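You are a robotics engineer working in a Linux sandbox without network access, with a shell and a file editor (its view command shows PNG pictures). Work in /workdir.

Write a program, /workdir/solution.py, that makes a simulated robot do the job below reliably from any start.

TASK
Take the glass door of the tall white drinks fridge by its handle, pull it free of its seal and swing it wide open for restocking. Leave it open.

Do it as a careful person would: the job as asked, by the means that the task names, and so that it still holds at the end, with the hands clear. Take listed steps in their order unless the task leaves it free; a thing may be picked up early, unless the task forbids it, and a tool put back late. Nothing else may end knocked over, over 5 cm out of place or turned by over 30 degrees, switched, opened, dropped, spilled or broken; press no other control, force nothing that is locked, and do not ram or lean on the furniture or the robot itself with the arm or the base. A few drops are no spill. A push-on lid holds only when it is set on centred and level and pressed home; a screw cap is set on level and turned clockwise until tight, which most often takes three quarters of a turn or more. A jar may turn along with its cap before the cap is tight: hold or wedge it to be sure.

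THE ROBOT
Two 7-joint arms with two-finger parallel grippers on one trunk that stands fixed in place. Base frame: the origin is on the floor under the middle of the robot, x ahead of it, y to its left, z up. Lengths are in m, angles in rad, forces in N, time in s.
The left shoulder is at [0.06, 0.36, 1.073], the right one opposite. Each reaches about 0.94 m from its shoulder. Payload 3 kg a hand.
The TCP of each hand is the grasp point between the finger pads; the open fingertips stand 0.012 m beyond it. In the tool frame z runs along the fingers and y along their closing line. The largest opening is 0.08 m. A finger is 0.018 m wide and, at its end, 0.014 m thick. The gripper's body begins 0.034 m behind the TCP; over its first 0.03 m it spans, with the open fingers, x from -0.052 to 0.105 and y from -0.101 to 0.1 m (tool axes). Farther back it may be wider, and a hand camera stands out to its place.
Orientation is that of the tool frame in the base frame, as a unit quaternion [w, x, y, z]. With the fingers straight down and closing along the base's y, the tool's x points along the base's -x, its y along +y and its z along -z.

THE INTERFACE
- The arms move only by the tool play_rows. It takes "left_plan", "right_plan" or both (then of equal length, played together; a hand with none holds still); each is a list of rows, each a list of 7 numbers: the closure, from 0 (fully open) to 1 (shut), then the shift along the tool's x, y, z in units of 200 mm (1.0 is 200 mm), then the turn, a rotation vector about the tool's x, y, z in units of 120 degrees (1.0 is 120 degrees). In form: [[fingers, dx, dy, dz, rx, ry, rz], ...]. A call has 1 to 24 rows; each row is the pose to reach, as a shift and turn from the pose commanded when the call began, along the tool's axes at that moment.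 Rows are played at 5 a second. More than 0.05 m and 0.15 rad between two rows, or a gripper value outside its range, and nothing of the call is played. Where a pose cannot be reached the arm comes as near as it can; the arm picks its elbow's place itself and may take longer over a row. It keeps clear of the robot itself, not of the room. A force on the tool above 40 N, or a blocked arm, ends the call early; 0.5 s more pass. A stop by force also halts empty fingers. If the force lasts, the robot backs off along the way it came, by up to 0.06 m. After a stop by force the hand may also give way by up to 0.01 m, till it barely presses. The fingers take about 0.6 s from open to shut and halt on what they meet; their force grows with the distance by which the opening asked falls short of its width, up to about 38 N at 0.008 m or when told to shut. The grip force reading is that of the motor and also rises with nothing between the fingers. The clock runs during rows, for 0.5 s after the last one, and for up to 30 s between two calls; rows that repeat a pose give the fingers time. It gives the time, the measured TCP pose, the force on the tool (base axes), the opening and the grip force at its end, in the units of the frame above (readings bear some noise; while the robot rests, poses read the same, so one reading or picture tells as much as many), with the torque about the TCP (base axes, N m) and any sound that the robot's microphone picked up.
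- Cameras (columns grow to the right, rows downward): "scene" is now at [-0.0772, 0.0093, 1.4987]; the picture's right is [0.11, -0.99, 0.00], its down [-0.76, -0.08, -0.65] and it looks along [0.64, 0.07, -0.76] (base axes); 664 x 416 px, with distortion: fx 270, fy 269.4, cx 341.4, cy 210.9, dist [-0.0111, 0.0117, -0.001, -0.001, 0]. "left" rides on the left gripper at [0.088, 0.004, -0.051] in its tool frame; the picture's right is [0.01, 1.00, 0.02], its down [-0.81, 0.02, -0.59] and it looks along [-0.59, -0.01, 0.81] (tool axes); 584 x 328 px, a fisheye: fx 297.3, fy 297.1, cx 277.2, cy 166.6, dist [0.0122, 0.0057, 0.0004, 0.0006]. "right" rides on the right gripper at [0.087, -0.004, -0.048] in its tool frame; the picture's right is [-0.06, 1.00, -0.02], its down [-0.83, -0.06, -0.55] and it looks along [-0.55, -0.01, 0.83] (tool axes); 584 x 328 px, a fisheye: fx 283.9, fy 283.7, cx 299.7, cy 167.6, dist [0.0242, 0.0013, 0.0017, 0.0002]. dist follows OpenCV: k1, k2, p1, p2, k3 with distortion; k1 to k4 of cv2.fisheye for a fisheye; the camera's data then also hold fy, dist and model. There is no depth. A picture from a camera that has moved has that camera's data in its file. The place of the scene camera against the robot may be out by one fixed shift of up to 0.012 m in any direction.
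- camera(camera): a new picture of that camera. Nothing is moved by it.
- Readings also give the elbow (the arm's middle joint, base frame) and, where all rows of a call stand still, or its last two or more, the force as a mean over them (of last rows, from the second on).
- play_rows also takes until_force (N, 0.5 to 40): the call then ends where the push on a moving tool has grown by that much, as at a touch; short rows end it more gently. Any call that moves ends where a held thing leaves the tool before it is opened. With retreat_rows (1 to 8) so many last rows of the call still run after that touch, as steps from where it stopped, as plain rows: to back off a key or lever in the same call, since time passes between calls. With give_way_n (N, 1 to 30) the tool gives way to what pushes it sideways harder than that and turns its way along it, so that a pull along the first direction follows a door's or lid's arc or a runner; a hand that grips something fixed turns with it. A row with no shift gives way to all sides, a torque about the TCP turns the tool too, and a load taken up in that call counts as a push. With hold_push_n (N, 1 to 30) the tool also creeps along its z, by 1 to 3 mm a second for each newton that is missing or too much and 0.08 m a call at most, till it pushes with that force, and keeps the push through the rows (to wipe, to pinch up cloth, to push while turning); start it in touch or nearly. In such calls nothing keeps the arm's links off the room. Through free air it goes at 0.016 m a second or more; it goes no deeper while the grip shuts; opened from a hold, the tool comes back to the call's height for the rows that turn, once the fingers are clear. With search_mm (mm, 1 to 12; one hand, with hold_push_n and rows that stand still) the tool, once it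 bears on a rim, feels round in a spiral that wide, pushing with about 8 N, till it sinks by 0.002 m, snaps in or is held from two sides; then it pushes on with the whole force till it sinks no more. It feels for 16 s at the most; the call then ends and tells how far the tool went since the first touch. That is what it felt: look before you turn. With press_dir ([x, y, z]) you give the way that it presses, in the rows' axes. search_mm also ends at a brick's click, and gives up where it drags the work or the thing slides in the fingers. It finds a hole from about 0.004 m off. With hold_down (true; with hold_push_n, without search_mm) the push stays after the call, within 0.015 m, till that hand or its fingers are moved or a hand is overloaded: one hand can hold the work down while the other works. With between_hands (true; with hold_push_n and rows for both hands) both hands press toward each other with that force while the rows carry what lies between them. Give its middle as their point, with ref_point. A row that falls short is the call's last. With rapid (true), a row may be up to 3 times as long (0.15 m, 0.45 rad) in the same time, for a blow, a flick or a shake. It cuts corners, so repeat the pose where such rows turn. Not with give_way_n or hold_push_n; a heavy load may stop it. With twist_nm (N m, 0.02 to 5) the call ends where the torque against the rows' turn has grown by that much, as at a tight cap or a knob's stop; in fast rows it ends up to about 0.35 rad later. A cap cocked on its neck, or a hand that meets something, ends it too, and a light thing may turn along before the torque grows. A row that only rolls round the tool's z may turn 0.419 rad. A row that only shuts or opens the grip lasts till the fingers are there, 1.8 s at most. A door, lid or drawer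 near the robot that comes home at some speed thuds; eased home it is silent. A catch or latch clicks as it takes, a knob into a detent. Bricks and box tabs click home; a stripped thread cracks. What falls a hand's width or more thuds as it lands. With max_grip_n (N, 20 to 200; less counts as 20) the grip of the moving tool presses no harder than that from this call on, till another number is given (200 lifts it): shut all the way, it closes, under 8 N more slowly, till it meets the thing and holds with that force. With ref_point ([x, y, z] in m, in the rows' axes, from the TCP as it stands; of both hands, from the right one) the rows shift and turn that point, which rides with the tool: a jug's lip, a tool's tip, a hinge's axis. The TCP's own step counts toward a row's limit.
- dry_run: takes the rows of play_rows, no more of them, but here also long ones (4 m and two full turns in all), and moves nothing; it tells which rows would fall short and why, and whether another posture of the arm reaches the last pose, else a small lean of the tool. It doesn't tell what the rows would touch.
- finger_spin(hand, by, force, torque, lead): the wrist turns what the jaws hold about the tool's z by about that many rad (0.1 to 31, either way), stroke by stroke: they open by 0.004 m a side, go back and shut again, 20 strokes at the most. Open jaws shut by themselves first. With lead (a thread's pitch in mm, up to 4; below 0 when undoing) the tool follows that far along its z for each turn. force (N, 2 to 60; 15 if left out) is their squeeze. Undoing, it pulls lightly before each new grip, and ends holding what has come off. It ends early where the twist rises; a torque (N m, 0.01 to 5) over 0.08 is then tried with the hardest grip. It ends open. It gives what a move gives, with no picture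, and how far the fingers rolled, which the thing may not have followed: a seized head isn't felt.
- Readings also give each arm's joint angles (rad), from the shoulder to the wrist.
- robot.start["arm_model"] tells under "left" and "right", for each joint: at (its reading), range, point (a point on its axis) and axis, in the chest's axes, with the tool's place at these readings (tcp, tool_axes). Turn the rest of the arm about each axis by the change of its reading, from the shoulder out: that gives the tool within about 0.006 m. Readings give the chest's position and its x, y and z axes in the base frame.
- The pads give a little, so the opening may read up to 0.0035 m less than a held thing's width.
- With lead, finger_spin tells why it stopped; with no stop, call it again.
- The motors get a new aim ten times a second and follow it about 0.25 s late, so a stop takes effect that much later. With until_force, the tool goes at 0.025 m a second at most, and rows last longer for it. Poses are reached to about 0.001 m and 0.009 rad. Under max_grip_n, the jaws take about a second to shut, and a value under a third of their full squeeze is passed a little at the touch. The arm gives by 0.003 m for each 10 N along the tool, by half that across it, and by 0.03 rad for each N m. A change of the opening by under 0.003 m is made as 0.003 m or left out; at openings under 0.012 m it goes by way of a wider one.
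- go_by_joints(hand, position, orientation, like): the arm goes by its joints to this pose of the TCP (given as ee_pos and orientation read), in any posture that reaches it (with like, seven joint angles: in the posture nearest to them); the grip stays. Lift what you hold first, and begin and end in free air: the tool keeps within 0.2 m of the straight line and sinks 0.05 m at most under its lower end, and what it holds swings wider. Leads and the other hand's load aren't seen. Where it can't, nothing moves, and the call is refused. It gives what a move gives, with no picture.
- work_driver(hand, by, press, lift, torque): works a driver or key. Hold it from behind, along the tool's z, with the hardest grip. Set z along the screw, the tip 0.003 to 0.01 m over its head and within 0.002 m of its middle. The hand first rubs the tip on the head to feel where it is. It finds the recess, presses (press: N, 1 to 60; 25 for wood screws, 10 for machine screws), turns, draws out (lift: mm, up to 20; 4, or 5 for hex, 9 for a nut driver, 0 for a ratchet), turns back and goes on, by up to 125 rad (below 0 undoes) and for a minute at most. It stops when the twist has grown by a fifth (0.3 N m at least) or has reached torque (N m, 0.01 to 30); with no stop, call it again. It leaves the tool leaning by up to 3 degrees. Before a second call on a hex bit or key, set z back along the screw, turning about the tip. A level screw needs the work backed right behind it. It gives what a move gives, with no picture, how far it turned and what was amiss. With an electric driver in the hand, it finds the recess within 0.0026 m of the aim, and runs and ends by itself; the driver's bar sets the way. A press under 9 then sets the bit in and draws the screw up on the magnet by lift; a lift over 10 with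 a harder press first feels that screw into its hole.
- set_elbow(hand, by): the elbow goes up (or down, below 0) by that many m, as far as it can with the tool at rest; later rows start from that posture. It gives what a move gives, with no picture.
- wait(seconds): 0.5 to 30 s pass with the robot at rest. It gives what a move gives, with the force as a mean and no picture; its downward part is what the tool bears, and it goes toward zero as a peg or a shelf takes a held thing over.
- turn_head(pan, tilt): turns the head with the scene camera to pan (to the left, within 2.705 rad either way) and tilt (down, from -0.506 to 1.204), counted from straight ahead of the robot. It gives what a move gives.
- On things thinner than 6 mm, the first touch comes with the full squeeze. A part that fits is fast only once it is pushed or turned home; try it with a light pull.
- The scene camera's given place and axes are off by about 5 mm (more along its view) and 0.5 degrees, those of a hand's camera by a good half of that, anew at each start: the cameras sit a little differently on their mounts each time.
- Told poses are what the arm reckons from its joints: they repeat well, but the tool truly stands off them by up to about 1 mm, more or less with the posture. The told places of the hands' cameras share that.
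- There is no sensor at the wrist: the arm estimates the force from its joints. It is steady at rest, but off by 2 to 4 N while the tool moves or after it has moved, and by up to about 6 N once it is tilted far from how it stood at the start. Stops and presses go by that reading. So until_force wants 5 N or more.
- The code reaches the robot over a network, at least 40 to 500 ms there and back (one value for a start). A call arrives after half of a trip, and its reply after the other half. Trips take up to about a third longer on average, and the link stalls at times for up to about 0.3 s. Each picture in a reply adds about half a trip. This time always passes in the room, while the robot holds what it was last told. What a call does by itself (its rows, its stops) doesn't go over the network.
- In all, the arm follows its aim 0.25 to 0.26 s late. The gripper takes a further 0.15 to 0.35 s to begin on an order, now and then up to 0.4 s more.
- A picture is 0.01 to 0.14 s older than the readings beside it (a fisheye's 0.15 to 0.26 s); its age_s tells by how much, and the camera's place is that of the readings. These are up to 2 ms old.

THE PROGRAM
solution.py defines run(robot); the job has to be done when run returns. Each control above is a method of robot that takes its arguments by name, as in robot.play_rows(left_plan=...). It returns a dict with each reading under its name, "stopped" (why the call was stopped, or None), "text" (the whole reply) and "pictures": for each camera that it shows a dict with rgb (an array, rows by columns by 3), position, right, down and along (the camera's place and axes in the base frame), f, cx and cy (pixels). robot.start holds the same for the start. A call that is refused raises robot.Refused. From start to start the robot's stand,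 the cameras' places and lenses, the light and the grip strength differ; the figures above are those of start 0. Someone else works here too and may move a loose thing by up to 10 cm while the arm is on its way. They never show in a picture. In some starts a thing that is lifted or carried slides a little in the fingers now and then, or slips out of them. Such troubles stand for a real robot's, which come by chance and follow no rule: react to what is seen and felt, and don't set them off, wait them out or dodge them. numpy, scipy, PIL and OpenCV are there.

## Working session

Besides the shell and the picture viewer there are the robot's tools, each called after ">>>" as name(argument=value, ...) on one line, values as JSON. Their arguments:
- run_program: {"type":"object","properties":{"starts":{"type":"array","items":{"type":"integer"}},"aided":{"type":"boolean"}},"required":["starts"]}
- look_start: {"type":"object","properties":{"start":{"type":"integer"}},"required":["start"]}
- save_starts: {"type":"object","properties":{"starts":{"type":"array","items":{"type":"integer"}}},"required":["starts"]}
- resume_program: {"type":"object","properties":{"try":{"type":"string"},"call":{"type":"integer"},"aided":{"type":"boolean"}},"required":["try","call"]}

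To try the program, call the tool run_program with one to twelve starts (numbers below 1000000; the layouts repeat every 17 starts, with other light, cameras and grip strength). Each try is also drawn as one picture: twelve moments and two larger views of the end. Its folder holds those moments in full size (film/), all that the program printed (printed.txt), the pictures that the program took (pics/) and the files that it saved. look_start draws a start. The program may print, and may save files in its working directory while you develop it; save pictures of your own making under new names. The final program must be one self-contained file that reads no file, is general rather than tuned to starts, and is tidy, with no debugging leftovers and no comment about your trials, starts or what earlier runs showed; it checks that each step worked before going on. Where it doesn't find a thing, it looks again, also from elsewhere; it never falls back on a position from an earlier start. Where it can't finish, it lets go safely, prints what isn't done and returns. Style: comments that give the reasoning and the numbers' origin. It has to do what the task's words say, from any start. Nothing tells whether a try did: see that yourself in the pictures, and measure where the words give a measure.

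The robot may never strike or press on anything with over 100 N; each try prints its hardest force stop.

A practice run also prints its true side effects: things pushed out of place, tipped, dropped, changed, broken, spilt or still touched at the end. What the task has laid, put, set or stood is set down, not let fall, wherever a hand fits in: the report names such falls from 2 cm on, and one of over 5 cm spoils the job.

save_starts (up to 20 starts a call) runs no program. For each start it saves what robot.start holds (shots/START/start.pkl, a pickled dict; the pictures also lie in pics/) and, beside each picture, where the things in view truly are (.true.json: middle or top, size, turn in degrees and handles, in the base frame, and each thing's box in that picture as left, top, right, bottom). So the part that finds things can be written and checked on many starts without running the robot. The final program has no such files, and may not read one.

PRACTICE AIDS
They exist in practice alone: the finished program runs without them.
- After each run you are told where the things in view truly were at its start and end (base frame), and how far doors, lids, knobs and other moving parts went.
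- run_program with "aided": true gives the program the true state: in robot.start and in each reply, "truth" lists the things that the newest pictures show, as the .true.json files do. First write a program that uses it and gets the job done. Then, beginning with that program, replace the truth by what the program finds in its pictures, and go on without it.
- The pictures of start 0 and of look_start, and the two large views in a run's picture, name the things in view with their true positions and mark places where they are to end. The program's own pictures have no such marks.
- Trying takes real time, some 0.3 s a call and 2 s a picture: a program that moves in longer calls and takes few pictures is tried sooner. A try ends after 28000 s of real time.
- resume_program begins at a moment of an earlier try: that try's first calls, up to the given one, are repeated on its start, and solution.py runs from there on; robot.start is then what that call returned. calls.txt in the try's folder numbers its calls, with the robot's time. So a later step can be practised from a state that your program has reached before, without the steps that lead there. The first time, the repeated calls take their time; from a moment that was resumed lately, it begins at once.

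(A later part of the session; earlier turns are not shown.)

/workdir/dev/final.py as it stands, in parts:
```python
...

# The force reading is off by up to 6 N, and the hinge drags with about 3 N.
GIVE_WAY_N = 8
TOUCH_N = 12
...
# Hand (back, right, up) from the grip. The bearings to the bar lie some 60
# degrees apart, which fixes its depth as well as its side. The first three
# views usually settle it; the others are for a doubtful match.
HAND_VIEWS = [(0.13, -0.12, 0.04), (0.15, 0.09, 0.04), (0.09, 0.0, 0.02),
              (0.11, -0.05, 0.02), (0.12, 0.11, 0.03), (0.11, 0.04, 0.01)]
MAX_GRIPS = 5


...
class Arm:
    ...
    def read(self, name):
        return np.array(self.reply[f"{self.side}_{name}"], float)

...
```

```bash
cd /workdir; sed -n '/^def park/,$p' dev/final.py; python3 -m pyflakes dev/final.py 2>&1 | head; awk 'length>100' dev/final.py
```

```text
def park(arm):
    """Draw the right hand straight in, turn it past the fridge and put it out to the side."""
    shoulder = np.add(arm.robot.start["arm_model"][arm.side]["point"][0],
                      arm.robot.start["chest position"])
    # The turn goes in two parts, so that each stays near its straight line.
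    for heading in np.linspace(bearing(arm.read("ee_pos") - shoulder), RIGHT_PARKED[0], 3):
        arm.take_posture([heading, *RIGHT_FOLDED])
    arm.take_posture(RIGHT_PARKED)


def take_hold(arm, door):
    """Put the fingers round the bar and shut them; False if they have not got it."""
    position, rotation = grip_pose(door)
    if not arm.move(*grip_pose(door, back=CLEAR), READY, step=0.02, settle=1):
        return False
    # At 0.0125 m/s, a stop that comes 0.25 s late presses by only 0.003 more.
    arm.move(position, rotation, READY, step=0.0025, until_force=TOUCH_N)
    if np.linalg.norm(arm.read("ee_pos") - position) > GRIP_DEPTH:
        return False
    # Giving way lets the shutting fingers centre the hand on the bar.
    for _ in range(2):
        arm.play([arm.pose()] * 4, SHUT, give_way_n=GIVE_WAY_N)
        if arm.holds_bar():
            return True
    return False


def turn_about(arm, hinge, angle, per_row, **options):
    """Carry the gripping hand round the hinge; False if the call was stopped."""
    position, rotation = arm.pose()
    angles = np.linspace(0, angle, int(abs(angle) / per_row) + 2)[1:]
    return arm.play([(hinge + about_z(a).apply(position - hinge), about_z(a) * rotation)
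                     for a in angles], SHUT, **options)


def door_by_feel(door, first_bar, bar):
    """The door's pose from two places that the hand has held its bar at."""
    hinge = door.hinge.copy()
    chord = (bar - first_bar)[:2]
    length = np.linalg.norm(chord)
    # The arm is true to 0.001, so from this length on the arc tells the hinge
    # better than the camera does (0.4 degrees).
    if length > 0.15:
        leftward = np.array([-chord[1], chord[0]]) / length
        hinge[:2] = bar[:2] - chord / 2 + leftward * np.sqrt(BAR_REACH**2 - length**2 / 4)
    return Door(hinge, bearing(bar - hinge) - BAR_BEARING)


def swing(arm, door, shut_yaw):
    """Lead the held door open. Returns its last pose and whether it would not yield."""
    creep = 3 * DEG    # the last 0.025 before the plate are felt for
    first_bar = arm.held_bar()
    door = door.with_bar_at(first_bar)
    # The seal lets go with a jerk, so the first stretch is short and slow
    # (0.02 m/s). The others go at 0.07 m/s, with the grip checked after each.
    stretch, per_row = 4 * DEG, 0.5 * DEG
    while door.room_to_turn(shut_yaw) > creep + 2 * DEG:
        angle = min(stretch, door.room_to_turn(shut_yaw) - creep)
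        went = turn_about(arm, door.hinge, angle, per_row, give_way_n=GIVE_WAY_N)
        if not arm.holds_bar():
            return door, False
        before, door = door, door_by_feel(door, first_bar, arm.held_bar())
        if not went or door.yaw - before.yaw < angle / 2:
            return door, True
        stretch, per_row = 14 * DEG, 1.7 * DEG
    went = turn_about(arm, door.hinge, door.room_to_turn(shut_yaw), 0.3 * DEG,
                      until_force=TOUCH_N)
    if not arm.holds_bar():
        return door, False
    if not went:
        turn_about(arm, door.hinge, -PLATE_GAP / DOOR_WIDTH, 0.3 * DEG)    # ease off the touch
    return door_by_feel(door, first_bar, arm.held_bar()), False


def let_go(arm):
    """Open the fingers fully before backing off, so that they do not drag the door."""
    for _ in range(3):
        arm.play([arm.pose()] * 2, OPEN)
        if arm.read("opening") > 0.07:
            position, rotation = arm.pose()
            # Tipping down draws the wrist in by 0.025, past the right shoulder.
            tipped = rotation * Rotation.from_euler("y", -15 * DEG)
            arm.move(position - rotation.apply([0, 0, CLEAR]), tipped, OPEN, step=0.01)
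            return
    raise NotDone("the fingers do not open")


# ---------------------------------------------------------------- the job

def open_door(robot, arm, seen_shut):
    """Grip and swing, anew after a miss or a slip, until the door is seen at its widest."""
    shut, turn, refusals = seen_shut, 0.0, 0
    for _ in range(MAX_GRIPS):
        door = shut.turned(turn)
        # Beside a door that is well open there is no room for the side views,
        # and no need: its hinge is known from leading it that far.
        if turn < 20 * DEG:
            door = look_closely(robot, arm, seen_shut.turned(turn))
            if door is None:
                continue
        try:
            if take_hold(arm, door):
                door, stuck = swing(arm, door, shut.yaw)
                refusals += stuck
        finally:
            let_go(arm)
        shut = Door(door.hinge, shut.yaw)
        turn = look_around(robot, lambda picture: turn_in(picture, seen_shut))
        # The hand tells the turn to within a degree and the head camera to within
        # three, so the camera has only to bear out that the door stayed put.
        at_widest = (door.room_to_turn(shut.yaw) < 2 * DEG
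                     and shut.turned(turn).room_to_turn(shut.yaw) < 4 * DEG)
        # A door that has twice not yielded is locked or blocked, and is not forced.
        if at_widest or refusals == 2:
            break
    if turn < WIDE_TURN:
        raise NotDone(f"the door could be opened by only {max(turn, 0) / DEG:.0f} degrees")


def run(robot):
    left = Arm(robot, "left")
    try:
        park(Arm(robot, "right"))
        left.take_posture(LEFT_READY)
        seen_shut = look_around(robot, door_in)
        open_door(robot, left, seen_shut)
        place, yaw, pitch = LEFT_REST
        left.move(place, pointing(yaw, pitch), OPEN, step=0.015)
        turn = look_around(robot, lambda picture: turn_in(picture, seen_shut))
        if turn < WIDE_TURN:
            raise NotDone(f"the door has swung back to {turn / DEG:.0f} degrees")
        if level_length(left.read("ee_pos") - seen_shut.turned(turn).bar) < 2 * CLEAR:
            raise NotDone("the door is open, but the hand could not get well clear of it")
        print(f"Done: the fridge's door stands open by {turn / DEG:.0f} degrees, hands clear.")
    except (NotDone, robot.Refused) as reason:
        print(f"Opening the fridge wide is not done: {reason}.")
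python3.13: No module named pyflakes
```

```bash
cd /workdir/dev; python3 - <<'EOF'
s=open('final.py').read()
s=s.replace('''# degrees apart, which fixes its depth as well as its side. The first three
# views usually settle it; the others are for a doubtful match.
''','''# degrees apart, which fixes its depth as well as its side. The last three views
# are taken only while the match is in doubt.
''')
s=s.replace('''MAX_GRIPS = 5
''','''MAX_GRIPS = 5    # one does the job; the others allow for misses and slips
''')
s=s.replace('''# The force reading is off by up to 6 N, and the hinge drags with about 3 N.
''','''# Both lie above the 6 N by which the force reading may be off; a touch must
# also stand out from the few newtons that it takes to turn a free door.
''')
s=s.replace("# The seal lets go with a jerk, so","# A magnetic seal lets go with a jerk, so").replace('''so the first stretch is short and slow
    # (0.02 m/s). The others''','''so the first stretch is short and
    # slow (0.02 m/s). The others''')
open('final.py','w').write(s)
EOF
python3 -c "import final"; cp final.py ../solution.py; sed -n 30,72p ../solution.py; grep -n -A2 "magnetic" ../solution.py
```

```text
BAR_RADIUS = 0.009
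STILE_EDGE = np.array([0.469, -0.002, 0.960])   # where the frame meets the glass
BAR_REACH = np.hypot(BAR[0], BAR[1])
BAR_BEARING = np.arctan2(BAR[1], BAR[0])
FULL_TURN = 100 * DEG    # 5 degrees short of the hinge's stop
WIDE_TURN = 70 * DEG     # two thirds of the hinge's travel; less is not "wide"

# The plate that carries the arms ends this far ahead of the origin (measured by
# touch). The door stops PLATE_GAP short of it, which is the most that the hand's
# camera misjudges how deep the bar sits in the fingers.
PLATE_FRONT = 0.164
PLATE_GAP = 0.005

# The grip. Tipped down and turned toward the door's free edge, with its camera
# on top, the hand follows the whole arc with the wrist inside its range and
# ends between the mast and the door.
GRIP_PITCH = 20 * DEG
GRIP_SKEW = 18 * DEG
GRIP_RISE = 0.095    # over the bar's middle: the camera clears the bar's top,
#                      and the fingers stay 0.03 under its upper post
GRIP_DEPTH = 0.005   # TCP past the bar's axis, so that a pull has pad to spare
OPEN, READY, SHUT = 0.0, 0.2, 1.0   # closures; READY leaves 0.023 beside the bar
#                                     and keeps the nearer finger off the glass
CLEAR = 0.045        # backed off by this, the fingertips are 0.02 from the bar

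# Both lie above the 6 N by which the force reading may be off; a touch must
# also stand out from the few newtons that it takes to turn a free door.
GIVE_WAY_N = 8
TOUCH_N = 12

# Postures (joint angles). Folded, the right hand stays within 0.25 of its
# shoulder's axis, so the arm can turn past whatever stands before the plate.
RIGHT_FOLDED = [-1.2, 0.0, 2.6, 0.0, 1.74, 0.0]     # without the first joint
RIGHT_PARKED = [-1.75, 0.3, 0.0, 1.6, 0.0, 1.24, 0.0]   # out to the right, high
LEFT_READY = [-1.8, 0.92, 1.95, 2.55, -2.3, 0.7, -1.6]  # elbow out, camera on top
# The left hand ends over the plate, midway between door, mast and right arm.
LEFT_REST = (np.array([0.03, -0.13, 1.08]), 50 * DEG, 55 * DEG)  # place, yaw, pitch

# Head (pan, tilt): the banner hangs a little under the head's own height.
HEAD_VIEWS = [(-0.25, 0.3), (-0.55, 0.2), (0.1, 0.35), (-0.95, 0.3), (0.6, 0.3)]
# Hand (back, right, up) from the grip. The bearings to the bar lie some 60
# degrees apart, which fixes its depth as well as its side. The last three views
# are taken only while the match is in doubt.
471:    # A magnetic seal lets go with a jerk, so the first stretch is short and
472-    # slow (0.02 m/s). The others go at 0.07 m/s, with the grip checked after each.
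473-    stretch, per_row = 4 * DEG, 0.5 * DEG
```

>>> run_program(starts=[210,213,226,227,245,289,357,51])

```text
start 210: the program ran to its end; ended at 60 s after 36 calls; force stops 0; side effects: none; picture: runs/021_start210/film.png
truly, at the start (base frame, m): drinks fridge door middle [0.663, -0.157, 0.919], turned to 0.0 degrees (shut 0.0, open 105.0); herbal drink bottle middle [0.656, -0.337, 1.184], turned -133.0 degrees; herbal drink bottle middle [0.806, -0.21, 1.184], turned -106.0 degrees; herbal drink bottle middle [0.777, -0.313, 1.184], turned 171.0 degrees; herbal drink bottle middle [0.727, -0.246, 0.944], turned -174.0 degrees; herbal drink bottle middle [0.897, -0.146, 1.184], turned -137.0 degrees; herbal drink bottle middle [0.772, -0.402, 1.184], turned -149.0 degrees; herbal drink bottle middle [0.672, -0.361, 0.944], turned -102.0 degrees; herbal drink bottle middle [0.81, -0.236, 0.944], turned -98.0 degrees; herbal drink bottle middle [0.929, -0.292, 1.184], turned -171.0 degrees; herbal drink bottle middle [0.778, -0.464, 1.184], turned -147.0 degrees; herbal drink bottle middle [0.884, -0.152, 0.944], turned -148.0 degrees; herbal drink bottle middle [0.884, -0.384, 1.184], turned -115.0 degrees; herbal drink bottle middle [0.965, -0.244, 1.184], turned -94.0 degrees
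truly, at the end (base frame, m): drinks fridge door middle [0.338, -0.116, 0.919], turned to 79.0 degrees (shut 0.0, open 105.0)
truly, parts that move: drinks fridge door turns from 0 (shut) to 105 (open) degrees: 0 at the start, 0 to 79 on the way, 79 at the end
Done: the fridge's door stands open by 80 degrees, hands clear.

start 213: the program ran to its end; ended at 72 s after 33 calls; force stops 0; side effects: none; picture: runs/021_start213/film.png
truly, at the start (base frame, m): drinks fridge door middle [0.65, -0.201, 0.906], turned to 0.0 degrees (shut 0.0, open 105.0); herbal drink bottle middle [0.728, -0.285, 1.17], turned -114.0 degrees; herbal drink bottle middle [0.671, -0.378, 1.17], turned -166.0 degrees; herbal drink bottle middle [0.803, -0.215, 1.17], turned -136.0 degrees; herbal drink bottle middle [0.817, -0.363, 1.17], turned -119.0 degrees; herbal drink bottle middle [0.89, -0.214, 1.17], turned -114.0 degrees; herbal drink bottle middle [0.769, -0.245, 0.93], turned -147.0 degrees; herbal drink bottle middle [0.668, -0.398, 0.93], turned 179.0 degrees; herbal drink bottle middle [0.774, -0.331, 0.93], turned -115.0 degrees; herbal drink bottle middle [0.754, -0.512, 1.17], turned -148.0 degrees; herbal drink bottle middle [0.845, -0.263, 0.93], turned -112.0 degrees; herbal drink bottle middle [0.948, -0.298, 1.17], turned -96.0 degrees; herbal drink bottle middle [0.817, -0.51, 1.17], turned -71.0 degrees
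truly, at the end (base frame, m): drinks fridge door middle [0.327, -0.15, 0.906], turned to 78.7 degrees (shut 0.0, open 105.0)
truly, parts that move: drinks fridge door turns from 0 (shut) to 105 (open) degrees: 0 at the start, 0 to 78.7 on the way, 78.7 at the end
Done: the fridge's door stands open by 80 degrees, hands clear.

start 226: the program ran to its end; ended at 63 s after 33 calls; force stops 0; side effects: none; picture: runs/021_start226/film.png
truly, at the start (base frame, m): drinks fridge door middle [0.643, -0.217, 0.912], turned to 0.0 degrees (shut 0.0, open 105.0); herbal drink bottle middle [0.731, -0.284, 1.177], turned -136.0 degrees; herbal drink bottle middle [0.658, -0.36, 1.177], turned -154.0 degrees; herbal drink bottle middle [0.794, -0.218, 1.177], turned -131.0 degrees; herbal drink bottle middle [0.875, -0.227, 1.177], turned -136.0 degrees; herbal drink bottle middle [0.723, -0.283, 0.937], turned -106.0 degrees; herbal drink bottle middle [0.777, -0.436, 1.177], turned -55.0 degrees; herbal drink bottle middle [0.661, -0.382, 0.937], turned -173.0 degrees; herbal drink bottle middle [0.794, -0.313, 0.937], turned -164.0 degrees; herbal drink bottle middle [0.903, -0.364, 1.177], turned -174.0 degrees; herbal drink bottle middle [0.743, -0.529, 1.177], turned -149.0 degrees; herbal drink bottle middle [0.877, -0.42, 1.177], turned -143.0 degrees; herbal drink bottle middle [0.864, -0.212, 0.937], turned 179.0 degrees; herbal drink bottle middle [0.94, -0.317, 1.177], turned -97.0 degrees
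truly, at the end (base frame, m): drinks fridge door middle [0.324, -0.159, 0.912], turned to 77.9 degrees (shut 0.0, open 105.0)
truly, parts that move: drinks fridge door turns from 0 (shut) to 105 (open) degrees: 0 at the start, 0 to 77.9 on the way, 77.9 at the end
Done: the fridge's door stands open by 79 degrees, hands clear.

start 227: the program ran to its end; ended at 64 s after 33 calls; force stops 0; side effects: none; picture: runs/021_start227/film.png
truly, at the start (base frame, m): drinks fridge door middle [0.663, -0.157, 0.917], turned to 0.0 degrees (shut 0.0, open 105.0); herbal drink bottle middle [0.656, -0.337, 1.182], turned -133.0 degrees; herbal drink bottle middle [0.805, -0.21, 1.182], turned -106.0 degrees; herbal drink bottle middle [0.777, -0.313, 1.182], turned 171.0 degrees; herbal drink bottle middle [0.727, -0.246, 0.942], turned -174.0 degrees; herbal drink bottle middle [0.672, -0.361, 0.942], turned -102.0 degrees; herbal drink bottle middle [0.772, -0.402, 1.182], turned -149.0 degrees; herbal drink bottle middle [0.81, -0.236, 0.942], turned -98.0 degrees; herbal drink bottle middle [0.897, -0.147, 1.182], turned -137.0 degrees; herbal drink bottle middle [0.777, -0.464, 1.182], turned -147.0 degrees; herbal drink bottle middle [0.884, -0.152, 0.942], turned -148.0 degrees; herbal drink bottle middle [0.884, -0.384, 1.182], turned -115.0 degrees; herbal drink bottle middle [0.929, -0.292, 1.182], turned -171.0 degrees; herbal drink bottle middle [0.774, -0.442, 0.942], turned -123.0 degrees; herbal drink bottle middle [0.817, -0.402, 0.942], turned -127.0 degrees
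truly, at the end (base frame, m): drinks fridge door middle [0.338, -0.116, 0.917], turned to 78.9 degrees (shut 0.0, open 105.0)
truly, parts that move: drinks fridge door turns from 0 (shut) to 105 (open) degrees: 0 at the start, 0 to 78.9 on the way, 78.9 at the end
Done: the fridge's door stands open by 79 degrees, hands clear.

start 245: the program ran to its end; ended at 65 s after 34 calls; force stops 0; side effects: none; picture: runs/021_start245/film.png
truly, at the start (base frame, m): drinks fridge door middle [0.731, -0.13, 0.906], turned to 0.0 degrees (shut 0.0, open 105.0); herbal drink bottle middle [0.807, -0.218, 1.171], turned 162.0 degrees; herbal drink bottle middle [0.777, -0.292, 1.171], turned -126.0 degrees; herbal drink bottle middle [0.862, -0.147, 1.171], turned -176.0 degrees; herbal drink bottle middle [0.798, -0.23, 0.931], turned -155.0 degrees; herbal drink bottle middle [0.837, -0.36, 1.171], turned -107.0 degrees; herbal drink bottle middle [0.843, -0.167, 0.931], turned -85.0 degrees; herbal drink bottle middle [0.8, -0.313, 0.931], turned 151.0 degrees; herbal drink bottle middle [0.859, -0.432, 1.171], turned -144.0 degrees; herbal drink bottle middle [0.916, -0.081, 0.931], turned 176.0 degrees; herbal drink bottle middle [0.92, -0.268, 0.931], turned -80.0 degrees; herbal drink bottle middle [0.956, -0.32, 1.171], turned -90.0 degrees; herbal drink bottle middle [0.99, -0.127, 1.171], turned -164.0 degrees; herbal drink bottle middle [0.855, -0.41, 0.931], turned -120.0 degrees; herbal drink bottle middle [0.896, -0.367, 0.931], turned -125.0 degrees
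truly, at the end (base frame, m): drinks fridge door middle [0.375, -0.127, 0.906], turned to 87.3 degrees (shut 0.0, open 105.0)
truly, parts that move: drinks fridge door turns from 0 (shut) to 105 (open) degrees: 0 at the start, 0 to 87.3 on the way, 87.3 at the end
Done: the fridge's door stands open by 88 degrees, hands clear.

start 289: the program ran to its end; ended at 71 s after 33 calls; force stops 0; side effects: none; picture: runs/021_start289/film.png
truly, at the start (base frame, m): drinks fridge door middle [0.676, -0.098, 0.914], turned to 0.0 degrees (shut 0.0, open 105.0); herbal drink bottle middle [0.717, -0.214, 1.179], turned -105.0 degrees; herbal drink bottle middle [0.742, -0.169, 0.939], turned -98.0 degrees; herbal drink bottle middle [0.788, -0.232, 1.179], turned -100.0 degrees; herbal drink bottle middle [0.796, -0.136, 0.939], turned -93.0 degrees; herbal drink bottle middle [0.885, -0.155, 1.179], turned 179.0 degrees; herbal drink bottle middle [0.88, -0.238, 1.179], turned -109.0 degrees; herbal drink bottle middle [0.81, -0.242, 0.939], turned -117.0 degrees; herbal drink bottle middle [0.888, -0.137, 0.939], turned -118.0 degrees; herbal drink bottle middle [0.826, -0.309, 1.179], turned -67.0 degrees; herbal drink bottle middle [0.951, -0.215, 1.179], turned -167.0 degrees; herbal drink bottle middle [0.811, -0.397, 1.179], turned -143.0 degrees; herbal drink bottle middle [0.952, -0.204, 0.939], turned -166.0 degrees; herbal drink bottle middle [0.847, -0.332, 0.939], turned -123.0 degrees
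truly, at the end (base frame, m): drinks fridge door middle [0.351, -0.078, 0.914], turned to 78.4 degrees (shut 0.0, open 105.0)
truly, parts that move: drinks fridge door turns from 0 (shut) to 105 (open) degrees: 0 at the start, 0 to 78.4 on the way, 78.4 at the end
Done: the fridge's door stands open by 79 degrees, hands clear.

start 357: the program ran to its end; ended at 68 s after 34 calls; force stops 0; side effects: none; picture: runs/021_start357/film.png
truly, at the start (base frame, m): drinks fridge door middle [0.676, -0.098, 0.91], turned to 0.0 degrees (shut 0.0, open 105.0); herbal drink bottle middle [0.717, -0.214, 1.174], turned -105.0 degrees; herbal drink bottle middle [0.788, -0.232, 1.174], turned -100.0 degrees; herbal drink bottle middle [0.742, -0.169, 0.934], turned -98.0 degrees; herbal drink bottle middle [0.796, -0.136, 0.934], turned -93.0 degrees; herbal drink bottle middle [0.885, -0.155, 1.174], turned 179.0 degrees; herbal drink bottle middle [0.88, -0.238, 1.174], turned -109.0 degrees; herbal drink bottle middle [0.888, -0.137, 0.934], turned -118.0 degrees; herbal drink bottle middle [0.81, -0.242, 0.934], turned -117.0 degrees; herbal drink bottle middle [0.826, -0.309, 1.174], turned -67.0 degrees; herbal drink bottle middle [0.951, -0.215, 1.174], turned -167.0 degrees; herbal drink bottle middle [0.811, -0.397, 1.174], turned -143.0 degrees; herbal drink bottle middle [0.952, -0.204, 0.934], turned -166.0 degrees; herbal drink bottle middle [0.847, -0.332, 0.934], turned -123.0 degrees; herbal drink bottle middle [0.996, -0.163, 0.934], turned -149.0 degrees
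truly, at the end (base frame, m): drinks fridge door middle [0.35, -0.08, 0.91], turned to 78.9 degrees (shut 0.0, open 105.0)
truly, parts that move: drinks fridge door turns from 0 (shut) to 105 (open) degrees: 0 at the start, 0 to 78.9 on the way, 78.9 at the end
Done: the fridge's door stands open by 79 degrees, hands clear.

start 51: the program ran to its end; ended at 71 s after 34 calls; force stops 0; side effects: none; picture: runs/021_start51/film.png
truly, at the start (base frame, m): drinks fridge door middle [0.676, -0.098, 0.918], turned to 0.0 degrees (shut 0.0, open 105.0); herbal drink bottle middle [0.811, -0.397, 1.183], turned -143.0 degrees; herbal drink bottle middle [0.717, -0.214, 1.183], turned -105.0 degrees
truly, at the end (base frame, m): drinks fridge door middle [0.35, -0.079, 0.918], turned to 78.8 degrees (shut 0.0, open 105.0)
truly, parts that move: drinks fridge door turns from 0 (shut) to 105 (open) degrees: 0 at the start, 0 to 78.8 on the way, 78.8 at the end
Done: the fridge's door stands open by 79 degrees, hands clear.
```

>>> run_program(starts=[68018,153002,221003,306004,374008,459010,527011,612012,697013,782014,867015,952016])

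```text
start 68018: the program ran to its end; ended at 62 s after 34 calls; force stops 0; side effects: none; picture: runs/022_start68018/film.png
truly, at the start (base frame, m): drinks fridge door middle [0.732, -0.105, 0.91], turned to 0.0 degrees (shut 0.0, open 105.0); herbal drink bottle middle [0.804, -0.207, 1.174], turned -149.0 degrees; herbal drink bottle middle [0.826, -0.274, 1.174], turned -152.0 degrees; herbal drink bottle middle [0.878, -0.101, 1.174], turned 178.0 degrees; herbal drink bottle middle [0.751, -0.277, 0.934], turned -146.0 degrees; herbal drink bottle middle [0.829, -0.358, 1.174], turned -108.0 degrees; herbal drink bottle middle [0.86, -0.114, 0.934], turned -137.0 degrees; herbal drink bottle middle [0.846, -0.208, 0.934], turned -166.0 degrees; herbal drink bottle middle [0.93, -0.297, 1.174], turned -121.0 degrees
truly, at the end (base frame, m): drinks fridge door middle [0.379, -0.114, 0.91], turned to 86.6 degrees (shut 0.0, open 105.0)
truly, parts that move: drinks fridge door turns from 0 (shut) to 105 (open) degrees: 0 at the start, 0 to 86.6 on the way, 86.6 at the end
Done: the fridge's door stands open by 87 degrees, hands clear.

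start 153002: the program ran to its end; ended at 63 s after 33 calls; force stops 0; side effects: none; picture: runs/022_start153002/film.png
truly, at the start (base frame, m): drinks fridge door middle [0.626, -0.248, 0.912], turned to 0.0 degrees (shut 0.0, open 105.0); herbal drink bottle middle [0.693, -0.338, 1.177], turned -126.0 degrees; herbal drink bottle middle [0.641, -0.465, 1.177], turned -110.0 degrees; herbal drink bottle middle [0.764, -0.302, 1.177], turned -155.0 degrees; herbal drink bottle middle [0.607, -0.431, 0.937], turned 160.0 degrees; herbal drink bottle middle [0.708, -0.318, 0.937], turned -137.0 degrees; herbal drink bottle middle [0.844, -0.225, 1.177], turned -167.0 degrees; herbal drink bottle middle [0.764, -0.351, 0.937], turned -141.0 degrees; herbal drink bottle middle [0.825, -0.272, 0.937], turned -125.0 degrees; herbal drink bottle middle [0.761, -0.434, 0.937], turned -81.0 degrees
truly, at the end (base frame, m): drinks fridge door middle [0.313, -0.174, 0.912], turned to 77.2 degrees (shut 0.0, open 105.0)
truly, parts that move: drinks fridge door turns from 0 (shut) to 105 (open) degrees: 0 at the start, 0 to 77.2 on the way, 77.2 at the end
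Done: the fridge's door stands open by 78 degrees, hands clear.

start 221003: the program ran to its end; ended at 68 s after 34 calls; force stops 0; side effects: none; picture: runs/022_start221003/film.png
truly, at the start (base frame, m): drinks fridge door middle [0.672, -0.152, 0.913], turned to 0.0 degrees (shut 0.0, open 105.0); herbal drink bottle middle [0.753, -0.264, 1.178], turned -110.0 degrees; herbal drink bottle middle [0.812, -0.186, 1.178], turned -141.0 degrees; herbal drink bottle middle [0.713, -0.365, 1.178], turned -173.0 degrees; herbal drink bottle middle [0.664, -0.325, 0.938], turned -179.0 degrees; herbal drink bottle middle [0.76, -0.251, 0.938], turned -145.0 degrees; herbal drink bottle middle [0.8, -0.207, 0.938], turned -110.0 degrees; herbal drink bottle middle [0.792, -0.391, 1.178], turned -74.0 degrees
truly, at the end (base frame, m): drinks fridge door middle [0.343, -0.118, 0.913], turned to 79.8 degrees (shut 0.0, open 105.0)
truly, parts that move: drinks fridge door turns from 0 (shut) to 105 (open) degrees: 0 at the start, 0 to 79.8 on the way, 79.8 at the end
Done: the fridge's door stands open by 81 degrees, hands clear.

start 306004: the program ran to its end; ended at 66 s after 34 calls; force stops 0; side effects: none; picture: runs/022_start306004/film.png
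truly, at the start (base frame, m): drinks fridge door middle [0.692, -0.202, 0.917], turned to 0.0 degrees (shut 0.0, open 105.0); herbal drink bottle middle [0.702, -0.336, 1.182], turned -157.0 degrees; herbal drink bottle middle [0.809, -0.31, 1.182], turned -156.0 degrees; herbal drink bottle middle [0.842, -0.228, 1.182], turned -157.0 degrees; herbal drink bottle middle [0.714, -0.326, 0.942], turned -114.0 degrees; herbal drink bottle middle [0.772, -0.308, 0.942], turned -150.0 degrees; herbal drink bottle middle [0.788, -0.455, 1.182], turned -155.0 degrees; herbal drink bottle middle [0.909, -0.178, 1.182], turned 156.0 degrees; herbal drink bottle middle [0.785, -0.516, 1.182], turned -151.0 degrees; herbal drink bottle middle [0.877, -0.283, 0.942], turned -136.0 degrees; herbal drink bottle middle [0.889, -0.425, 1.182], turned -158.0 degrees; herbal drink bottle middle [0.903, -0.195, 0.942], turned -130.0 degrees
truly, at the end (base frame, m): drinks fridge door middle [0.347, -0.152, 0.917], turned to 85.2 degrees (shut 0.0, open 105.0)
truly, parts that move: drinks fridge door turns from 0 (shut) to 105 (open) degrees: 0 at the start, 0 to 85.2 on the way, 85.2 at the end
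Done: the fridge's door stands open by 85 degrees, hands clear.

start 374008: the program ran to its end; ended at 67 s after 33 calls; force stops 0; side effects: none; picture: runs/022_start374008/film.png
truly, at the start (base frame, m): drinks fridge door middle [0.609, -0.255, 0.912], turned to 0.0 degrees (shut 0.0, open 105.0); herbal drink bottle middle [0.667, -0.38, 1.177], turned -117.0 degrees; herbal drink bottle middle [0.672, -0.352, 0.937], turned -121.0 degrees; herbal drink bottle middle [0.603, -0.431, 0.937], turned -153.0 degrees; herbal drink bottle middle [0.794, -0.254, 1.177], turned 151.0 degrees; herbal drink bottle middle [0.745, -0.364, 0.937], turned -85.0 degrees; herbal drink bottle middle [0.721, -0.457, 0.937], turned -113.0 degrees; herbal drink bottle middle [0.686, -0.574, 1.177], turned -153.0 degrees; herbal drink bottle middle [0.824, -0.299, 0.937], turned 169.0 degrees
truly, at the end (base frame, m): drinks fridge door middle [0.303, -0.171, 0.912], turned to 76.0 degrees (shut 0.0, open 105.0); pink card middle [0.231, -1.26, 0.881], turned -35.0 degrees
truly, parts that move: drinks fridge door turns from 0 (shut) to 105 (open) degrees: 0 at the start, 0 to 76 on the way, 76 at the end
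Done: the fridge's door stands open by 76 degrees, hands clear.

start 459010: the program ran to its end; ended at 63 s after 34 calls; force stops 0; side effects: none; picture: runs/022_start459010/film.png
truly, at the start (base frame, m): drinks fridge door middle [0.691, -0.284, 0.912], turned to 0.0 degrees (shut 0.0, open 105.0); herbal drink bottle middle [0.667, -0.447, 1.176], turned -132.0 degrees; herbal drink bottle middle [0.753, -0.373, 1.176], turned -147.0 degrees; herbal drink bottle middle [0.682, -0.427, 0.936], turned -119.0 degrees; herbal drink bottle middle [0.826, -0.314, 1.176], turned -109.0 degrees; herbal drink bottle middle [0.79, -0.451, 0.936], turned -148.0 degrees; herbal drink bottle middle [0.771, -0.538, 1.176], turned -112.0 degrees; herbal drink bottle middle [0.832, -0.385, 0.936], turned -85.0 degrees; herbal drink bottle middle [0.902, -0.267, 1.176], turned -151.0 degrees; herbal drink bottle middle [0.759, -0.605, 1.176], turned -155.0 degrees; herbal drink bottle middle [0.921, -0.298, 0.936], turned -121.0 degrees; herbal drink bottle middle [0.759, -0.583, 0.936], turned -131.0 degrees; herbal drink bottle middle [0.872, -0.53, 1.176], turned -140.0 degrees; herbal drink bottle middle [0.808, -0.549, 0.936], turned -135.0 degrees
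truly, at the end (base frame, m): drinks fridge door middle [0.339, -0.217, 0.912], turned to 88.1 degrees (shut 0.0, open 105.0)
truly, parts that move: drinks fridge door turns from 0 (shut) to 105 (open) degrees: 0 at the start, 0 to 88.2 on the way, 88.1 at the end
Done: the fridge's door stands open by 89 degrees, hands clear.

start 527011: the program ran to its end; ended at 72 s after 33 calls; force stops 0; side effects: none; picture: runs/022_start527011/film.png
truly, at the start (base frame, m): drinks fridge door middle [0.603, -0.261, 0.905], turned to 0.0 degrees (shut 0.0, open 105.0); herbal drink bottle middle [0.706, -0.309, 1.169], turned 178.0 degrees; herbal drink bottle middle [0.605, -0.431, 1.169], turned -97.0 degrees; herbal drink bottle middle [0.662, -0.351, 0.929], turned 174.0 degrees; herbal drink bottle middle [0.661, -0.46, 0.929], turned -124.0 degrees; herbal drink bottle middle [0.831, -0.307, 1.169], turned 160.0 degrees; herbal drink bottle middle [0.799, -0.279, 0.929], turned -171.0 degrees; herbal drink bottle middle [0.768, -0.364, 0.929], turned -100.0 degrees
truly, at the end (base frame, m): drinks fridge door middle [0.3, -0.178, 0.905], turned to 75.3 degrees (shut 0.0, open 105.0)
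truly, parts that move: drinks fridge door turns from 0 (shut) to 105 (open) degrees: 0 at the start, 0 to 75.3 on the way, 75.3 at the end
Done: the fridge's door stands open by 76 degrees, hands clear.

start 612012: the program ran to its end; ended at 67 s after 33 calls; force stops 0; side effects: none; picture: runs/022_start612012/film.png
truly, at the start (base frame, m): drinks fridge door middle [0.672, -0.12, 0.912], turned to 0.0 degrees (shut 0.0, open 105.0); herbal drink bottle middle [0.697, -0.321, 1.176], turned -107.0 degrees; herbal drink bottle middle [0.732, -0.197, 0.936], turned -114.0 degrees; herbal drink bottle middle [0.828, -0.119, 1.176], turned -178.0 degrees; herbal drink bottle middle [0.803, -0.167, 0.936], turned -106.0 degrees; herbal drink bottle middle [0.813, -0.275, 1.176], turned -158.0 degrees; herbal drink bottle middle [0.783, -0.301, 0.936], turned 152.0 degrees; herbal drink bottle middle [0.847, -0.096, 0.936], turned -172.0 degrees; herbal drink bottle middle [0.903, -0.133, 1.176], turned -150.0 degrees; herbal drink bottle middle [0.806, -0.395, 0.936], turned -118.0 degrees; herbal drink bottle middle [0.846, -0.351, 0.936], turned -122.0 degrees
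truly, at the end (base frame, m): drinks fridge door middle [0.349, -0.102, 0.912], turned to 77.7 degrees (shut 0.0, open 105.0)
truly, parts that move: drinks fridge door turns from 0 (shut) to 105 (open) degrees: 0 at the start, 0 to 77.7 on the way, 77.7 at the end
Done: the fridge's door stands open by 78 degrees, hands clear.

start 697013: the program ran to its end; ended at 75 s after 34 calls; force stops 0; side effects: none; picture: runs/022_start697013/film.png
truly, at the start (base frame, m): drinks fridge door middle [0.7, -0.198, 0.916], turned to 0.0 degrees (shut 0.0, open 105.0); herbal drink bottle middle [0.71, -0.328, 1.181], turned -110.0 degrees; herbal drink bottle middle [0.791, -0.322, 1.181], turned -154.0 degrees; herbal drink bottle middle [0.75, -0.292, 0.941], turned -165.0 degrees; herbal drink bottle middle [0.864, -0.284, 1.181], turned 155.0 degrees; herbal drink bottle middle [0.823, -0.265, 0.941], turned -115.0 degrees; herbal drink bottle middle [0.752, -0.371, 0.941], turned -151.0 degrees; herbal drink bottle middle [0.808, -0.41, 1.181], turned -143.0 degrees; herbal drink bottle middle [0.904, -0.231, 0.941], turned -118.0 degrees; herbal drink bottle middle [0.837, -0.393, 0.941], turned -108.0 degrees
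truly, at the end (base frame, m): drinks fridge door middle [0.349, -0.154, 0.916], turned to 86.9 degrees (shut 0.0, open 105.0)
truly, parts that move: drinks fridge door turns from 0 (shut) to 105 (open) degrees: 0 at the start, 0 to 87 on the way, 86.9 at the end
Done: the fridge's door stands open by 87 degrees, hands clear.

start 782014: the program ran to its end; ended at 60 s after 33 calls; force stops 0; side effects: none; picture: runs/022_start782014/film.png
truly, at the start (base frame, m): drinks fridge door middle [0.621, -0.25, 0.921], turned to 0.0 degrees (shut 0.0, open 105.0); herbal drink bottle middle [0.639, -0.387, 1.186], turned -174.0 degrees; herbal drink bottle middle [0.704, -0.406, 1.186], turned -169.0 degrees; herbal drink bottle middle [0.662, -0.362, 0.946], turned -161.0 degrees; herbal drink bottle middle [0.755, -0.286, 0.946], turned -118.0 degrees; herbal drink bottle middle [0.638, -0.444, 0.946], turned 159.0 degrees; herbal drink bottle middle [0.667, -0.511, 1.186], turned -70.0 degrees; herbal drink bottle middle [0.781, -0.363, 0.946], turned -65.0 degrees; herbal drink bottle middle [0.798, -0.434, 1.186], turned -88.0 degrees; herbal drink bottle middle [0.885, -0.285, 1.186], turned 175.0 degrees
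truly, at the end (base frame, m): drinks fridge door middle [0.308, -0.174, 0.921], turned to 77.3 degrees (shut 0.0, open 105.0)
truly, parts that move: drinks fridge door turns from 0 (shut) to 105 (open) degrees: 0 at the start, 0 to 77.3 on the way, 77.3 at the end
Done: the fridge's door stands open by 77 degrees, hands clear.

start 867015: the program ran to its end; ended at 75 s after 34 calls; force stops 0; side effects: none; picture: runs/022_start867015/film.png
truly, at the start (base frame, m): drinks fridge door middle [0.719, -0.243, 0.91], turned to 0.0 degrees (shut 0.0, open 105.0); herbal drink bottle middle [0.767, -0.347, 1.174], turned -174.0 degrees; herbal drink bottle middle [0.843, -0.283, 1.174], turned -171.0 degrees; herbal drink bottle middle [0.722, -0.429, 1.174], turned -124.0 degrees; herbal drink bottle middle [0.713, -0.374, 0.934], turned 157.0 degrees; herbal drink bottle middle [0.827, -0.277, 0.934], turned -151.0 degrees; herbal drink bottle middle [0.794, -0.352, 0.934], turned -153.0 degrees; herbal drink bottle middle [0.862, -0.361, 0.934], turned -117.0 degrees; herbal drink bottle middle [0.954, -0.274, 1.174], turned 162.0 degrees; herbal drink bottle middle [0.858, -0.44, 0.934], turned -135.0 degrees; herbal drink bottle middle [0.799, -0.561, 1.174], turned -153.0 degrees; herbal drink bottle middle [0.969, -0.406, 1.174], turned -177.0 degrees
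truly, at the end (base frame, m): drinks fridge door middle [0.355, -0.195, 0.91], turned to 90.7 degrees (shut 0.0, open 105.0)
truly, parts that move: drinks fridge door turns from 0 (shut) to 105 (open) degrees: 0 at the start, 0 to 90.7 on the way, 90.7 at the end
Done: the fridge's door stands open by 91 degrees, hands clear.

start 952016: the program ran to its end; ended at 63 s after 33 calls; force stops 0; side effects: none; picture: runs/022_start952016/film.png
truly, at the start (base frame, m): drinks fridge door middle [0.623, -0.228, 0.913], turned to 0.0 degrees (shut 0.0, open 105.0); herbal drink bottle middle [0.691, -0.335, 1.178], turned -152.0 degrees; herbal drink bottle middle [0.695, -0.302, 0.938], turned 179.0 degrees; herbal drink bottle middle [0.78, -0.217, 0.938], turned -144.0 degrees; herbal drink bottle middle [0.73, -0.412, 1.178], turned -166.0 degrees; herbal drink bottle middle [0.783, -0.34, 0.938], turned -86.0 degrees; herbal drink bottle middle [0.726, -0.409, 0.938], turned 165.0 degrees
truly, at the end (base frame, m): drinks fridge door middle [0.314, -0.161, 0.913], turned to 75.8 degrees (shut 0.0, open 105.0)
truly, parts that move: drinks fridge door turns from 0 (shut) to 105 (open) degrees: 0 at the start, 0 to 75.8 on the way, 75.8 at the end
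Done: the fridge's door stands open by 76 degrees, hands clear.
```

View /workdir/runs/022_start867015/film.png

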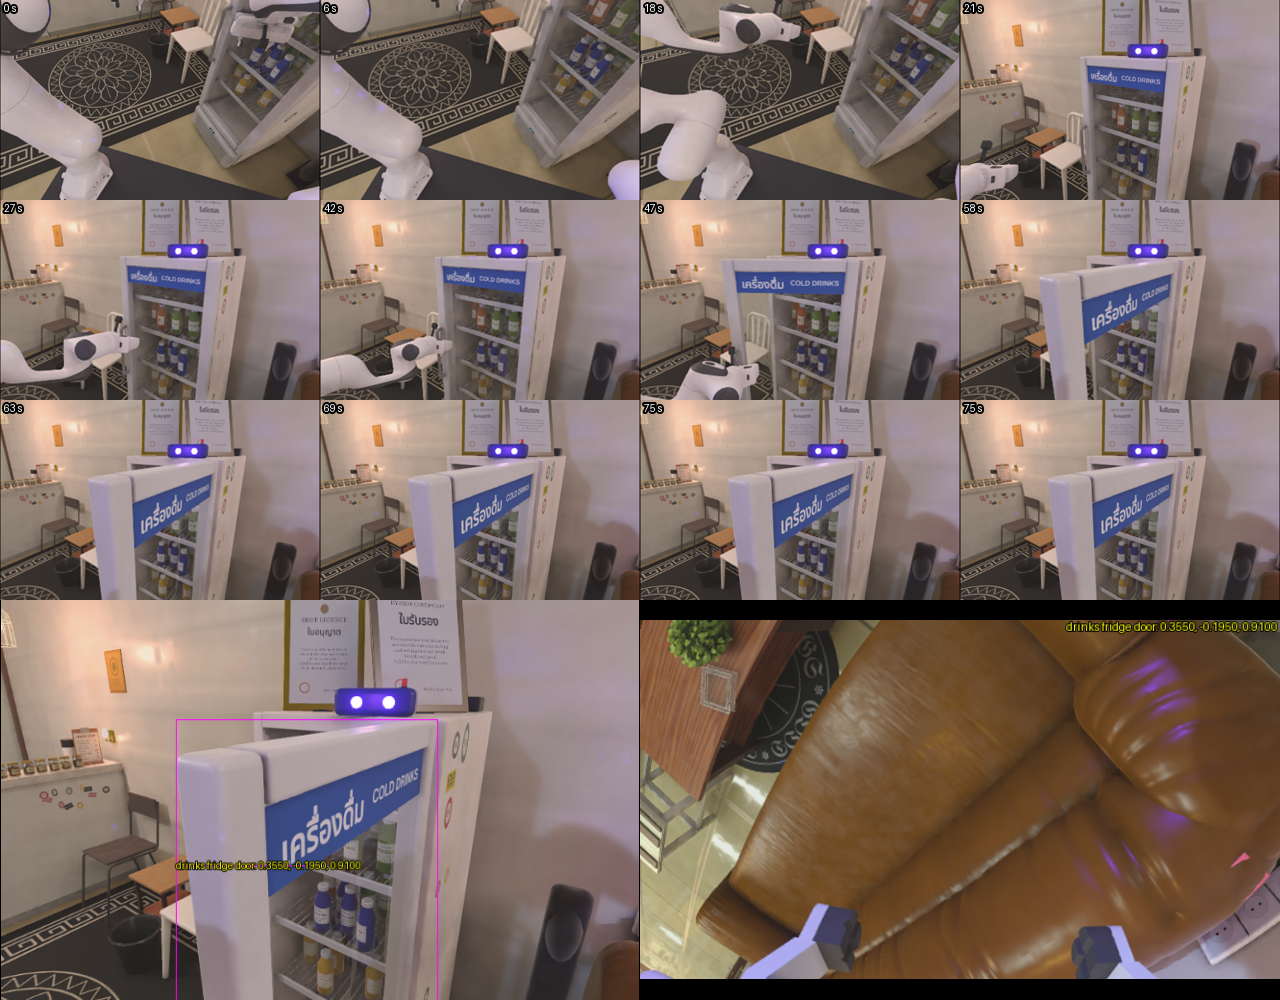

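```bash
cd /workdir; cmp solution.py runs/022_start867015/solution.py && echo same; grep -n "open(\|truth\|pickle\|json\|imwrite\|print(" solution.py; wc -l solution.py
```

```text
same
551:        print(f"Done: the fridge's door stands open by {turn / DEG:.0f} degrees, hands clear.")
553:        print(f"Opening the fridge wide is not done: {reason}.")
553 solution.py
```

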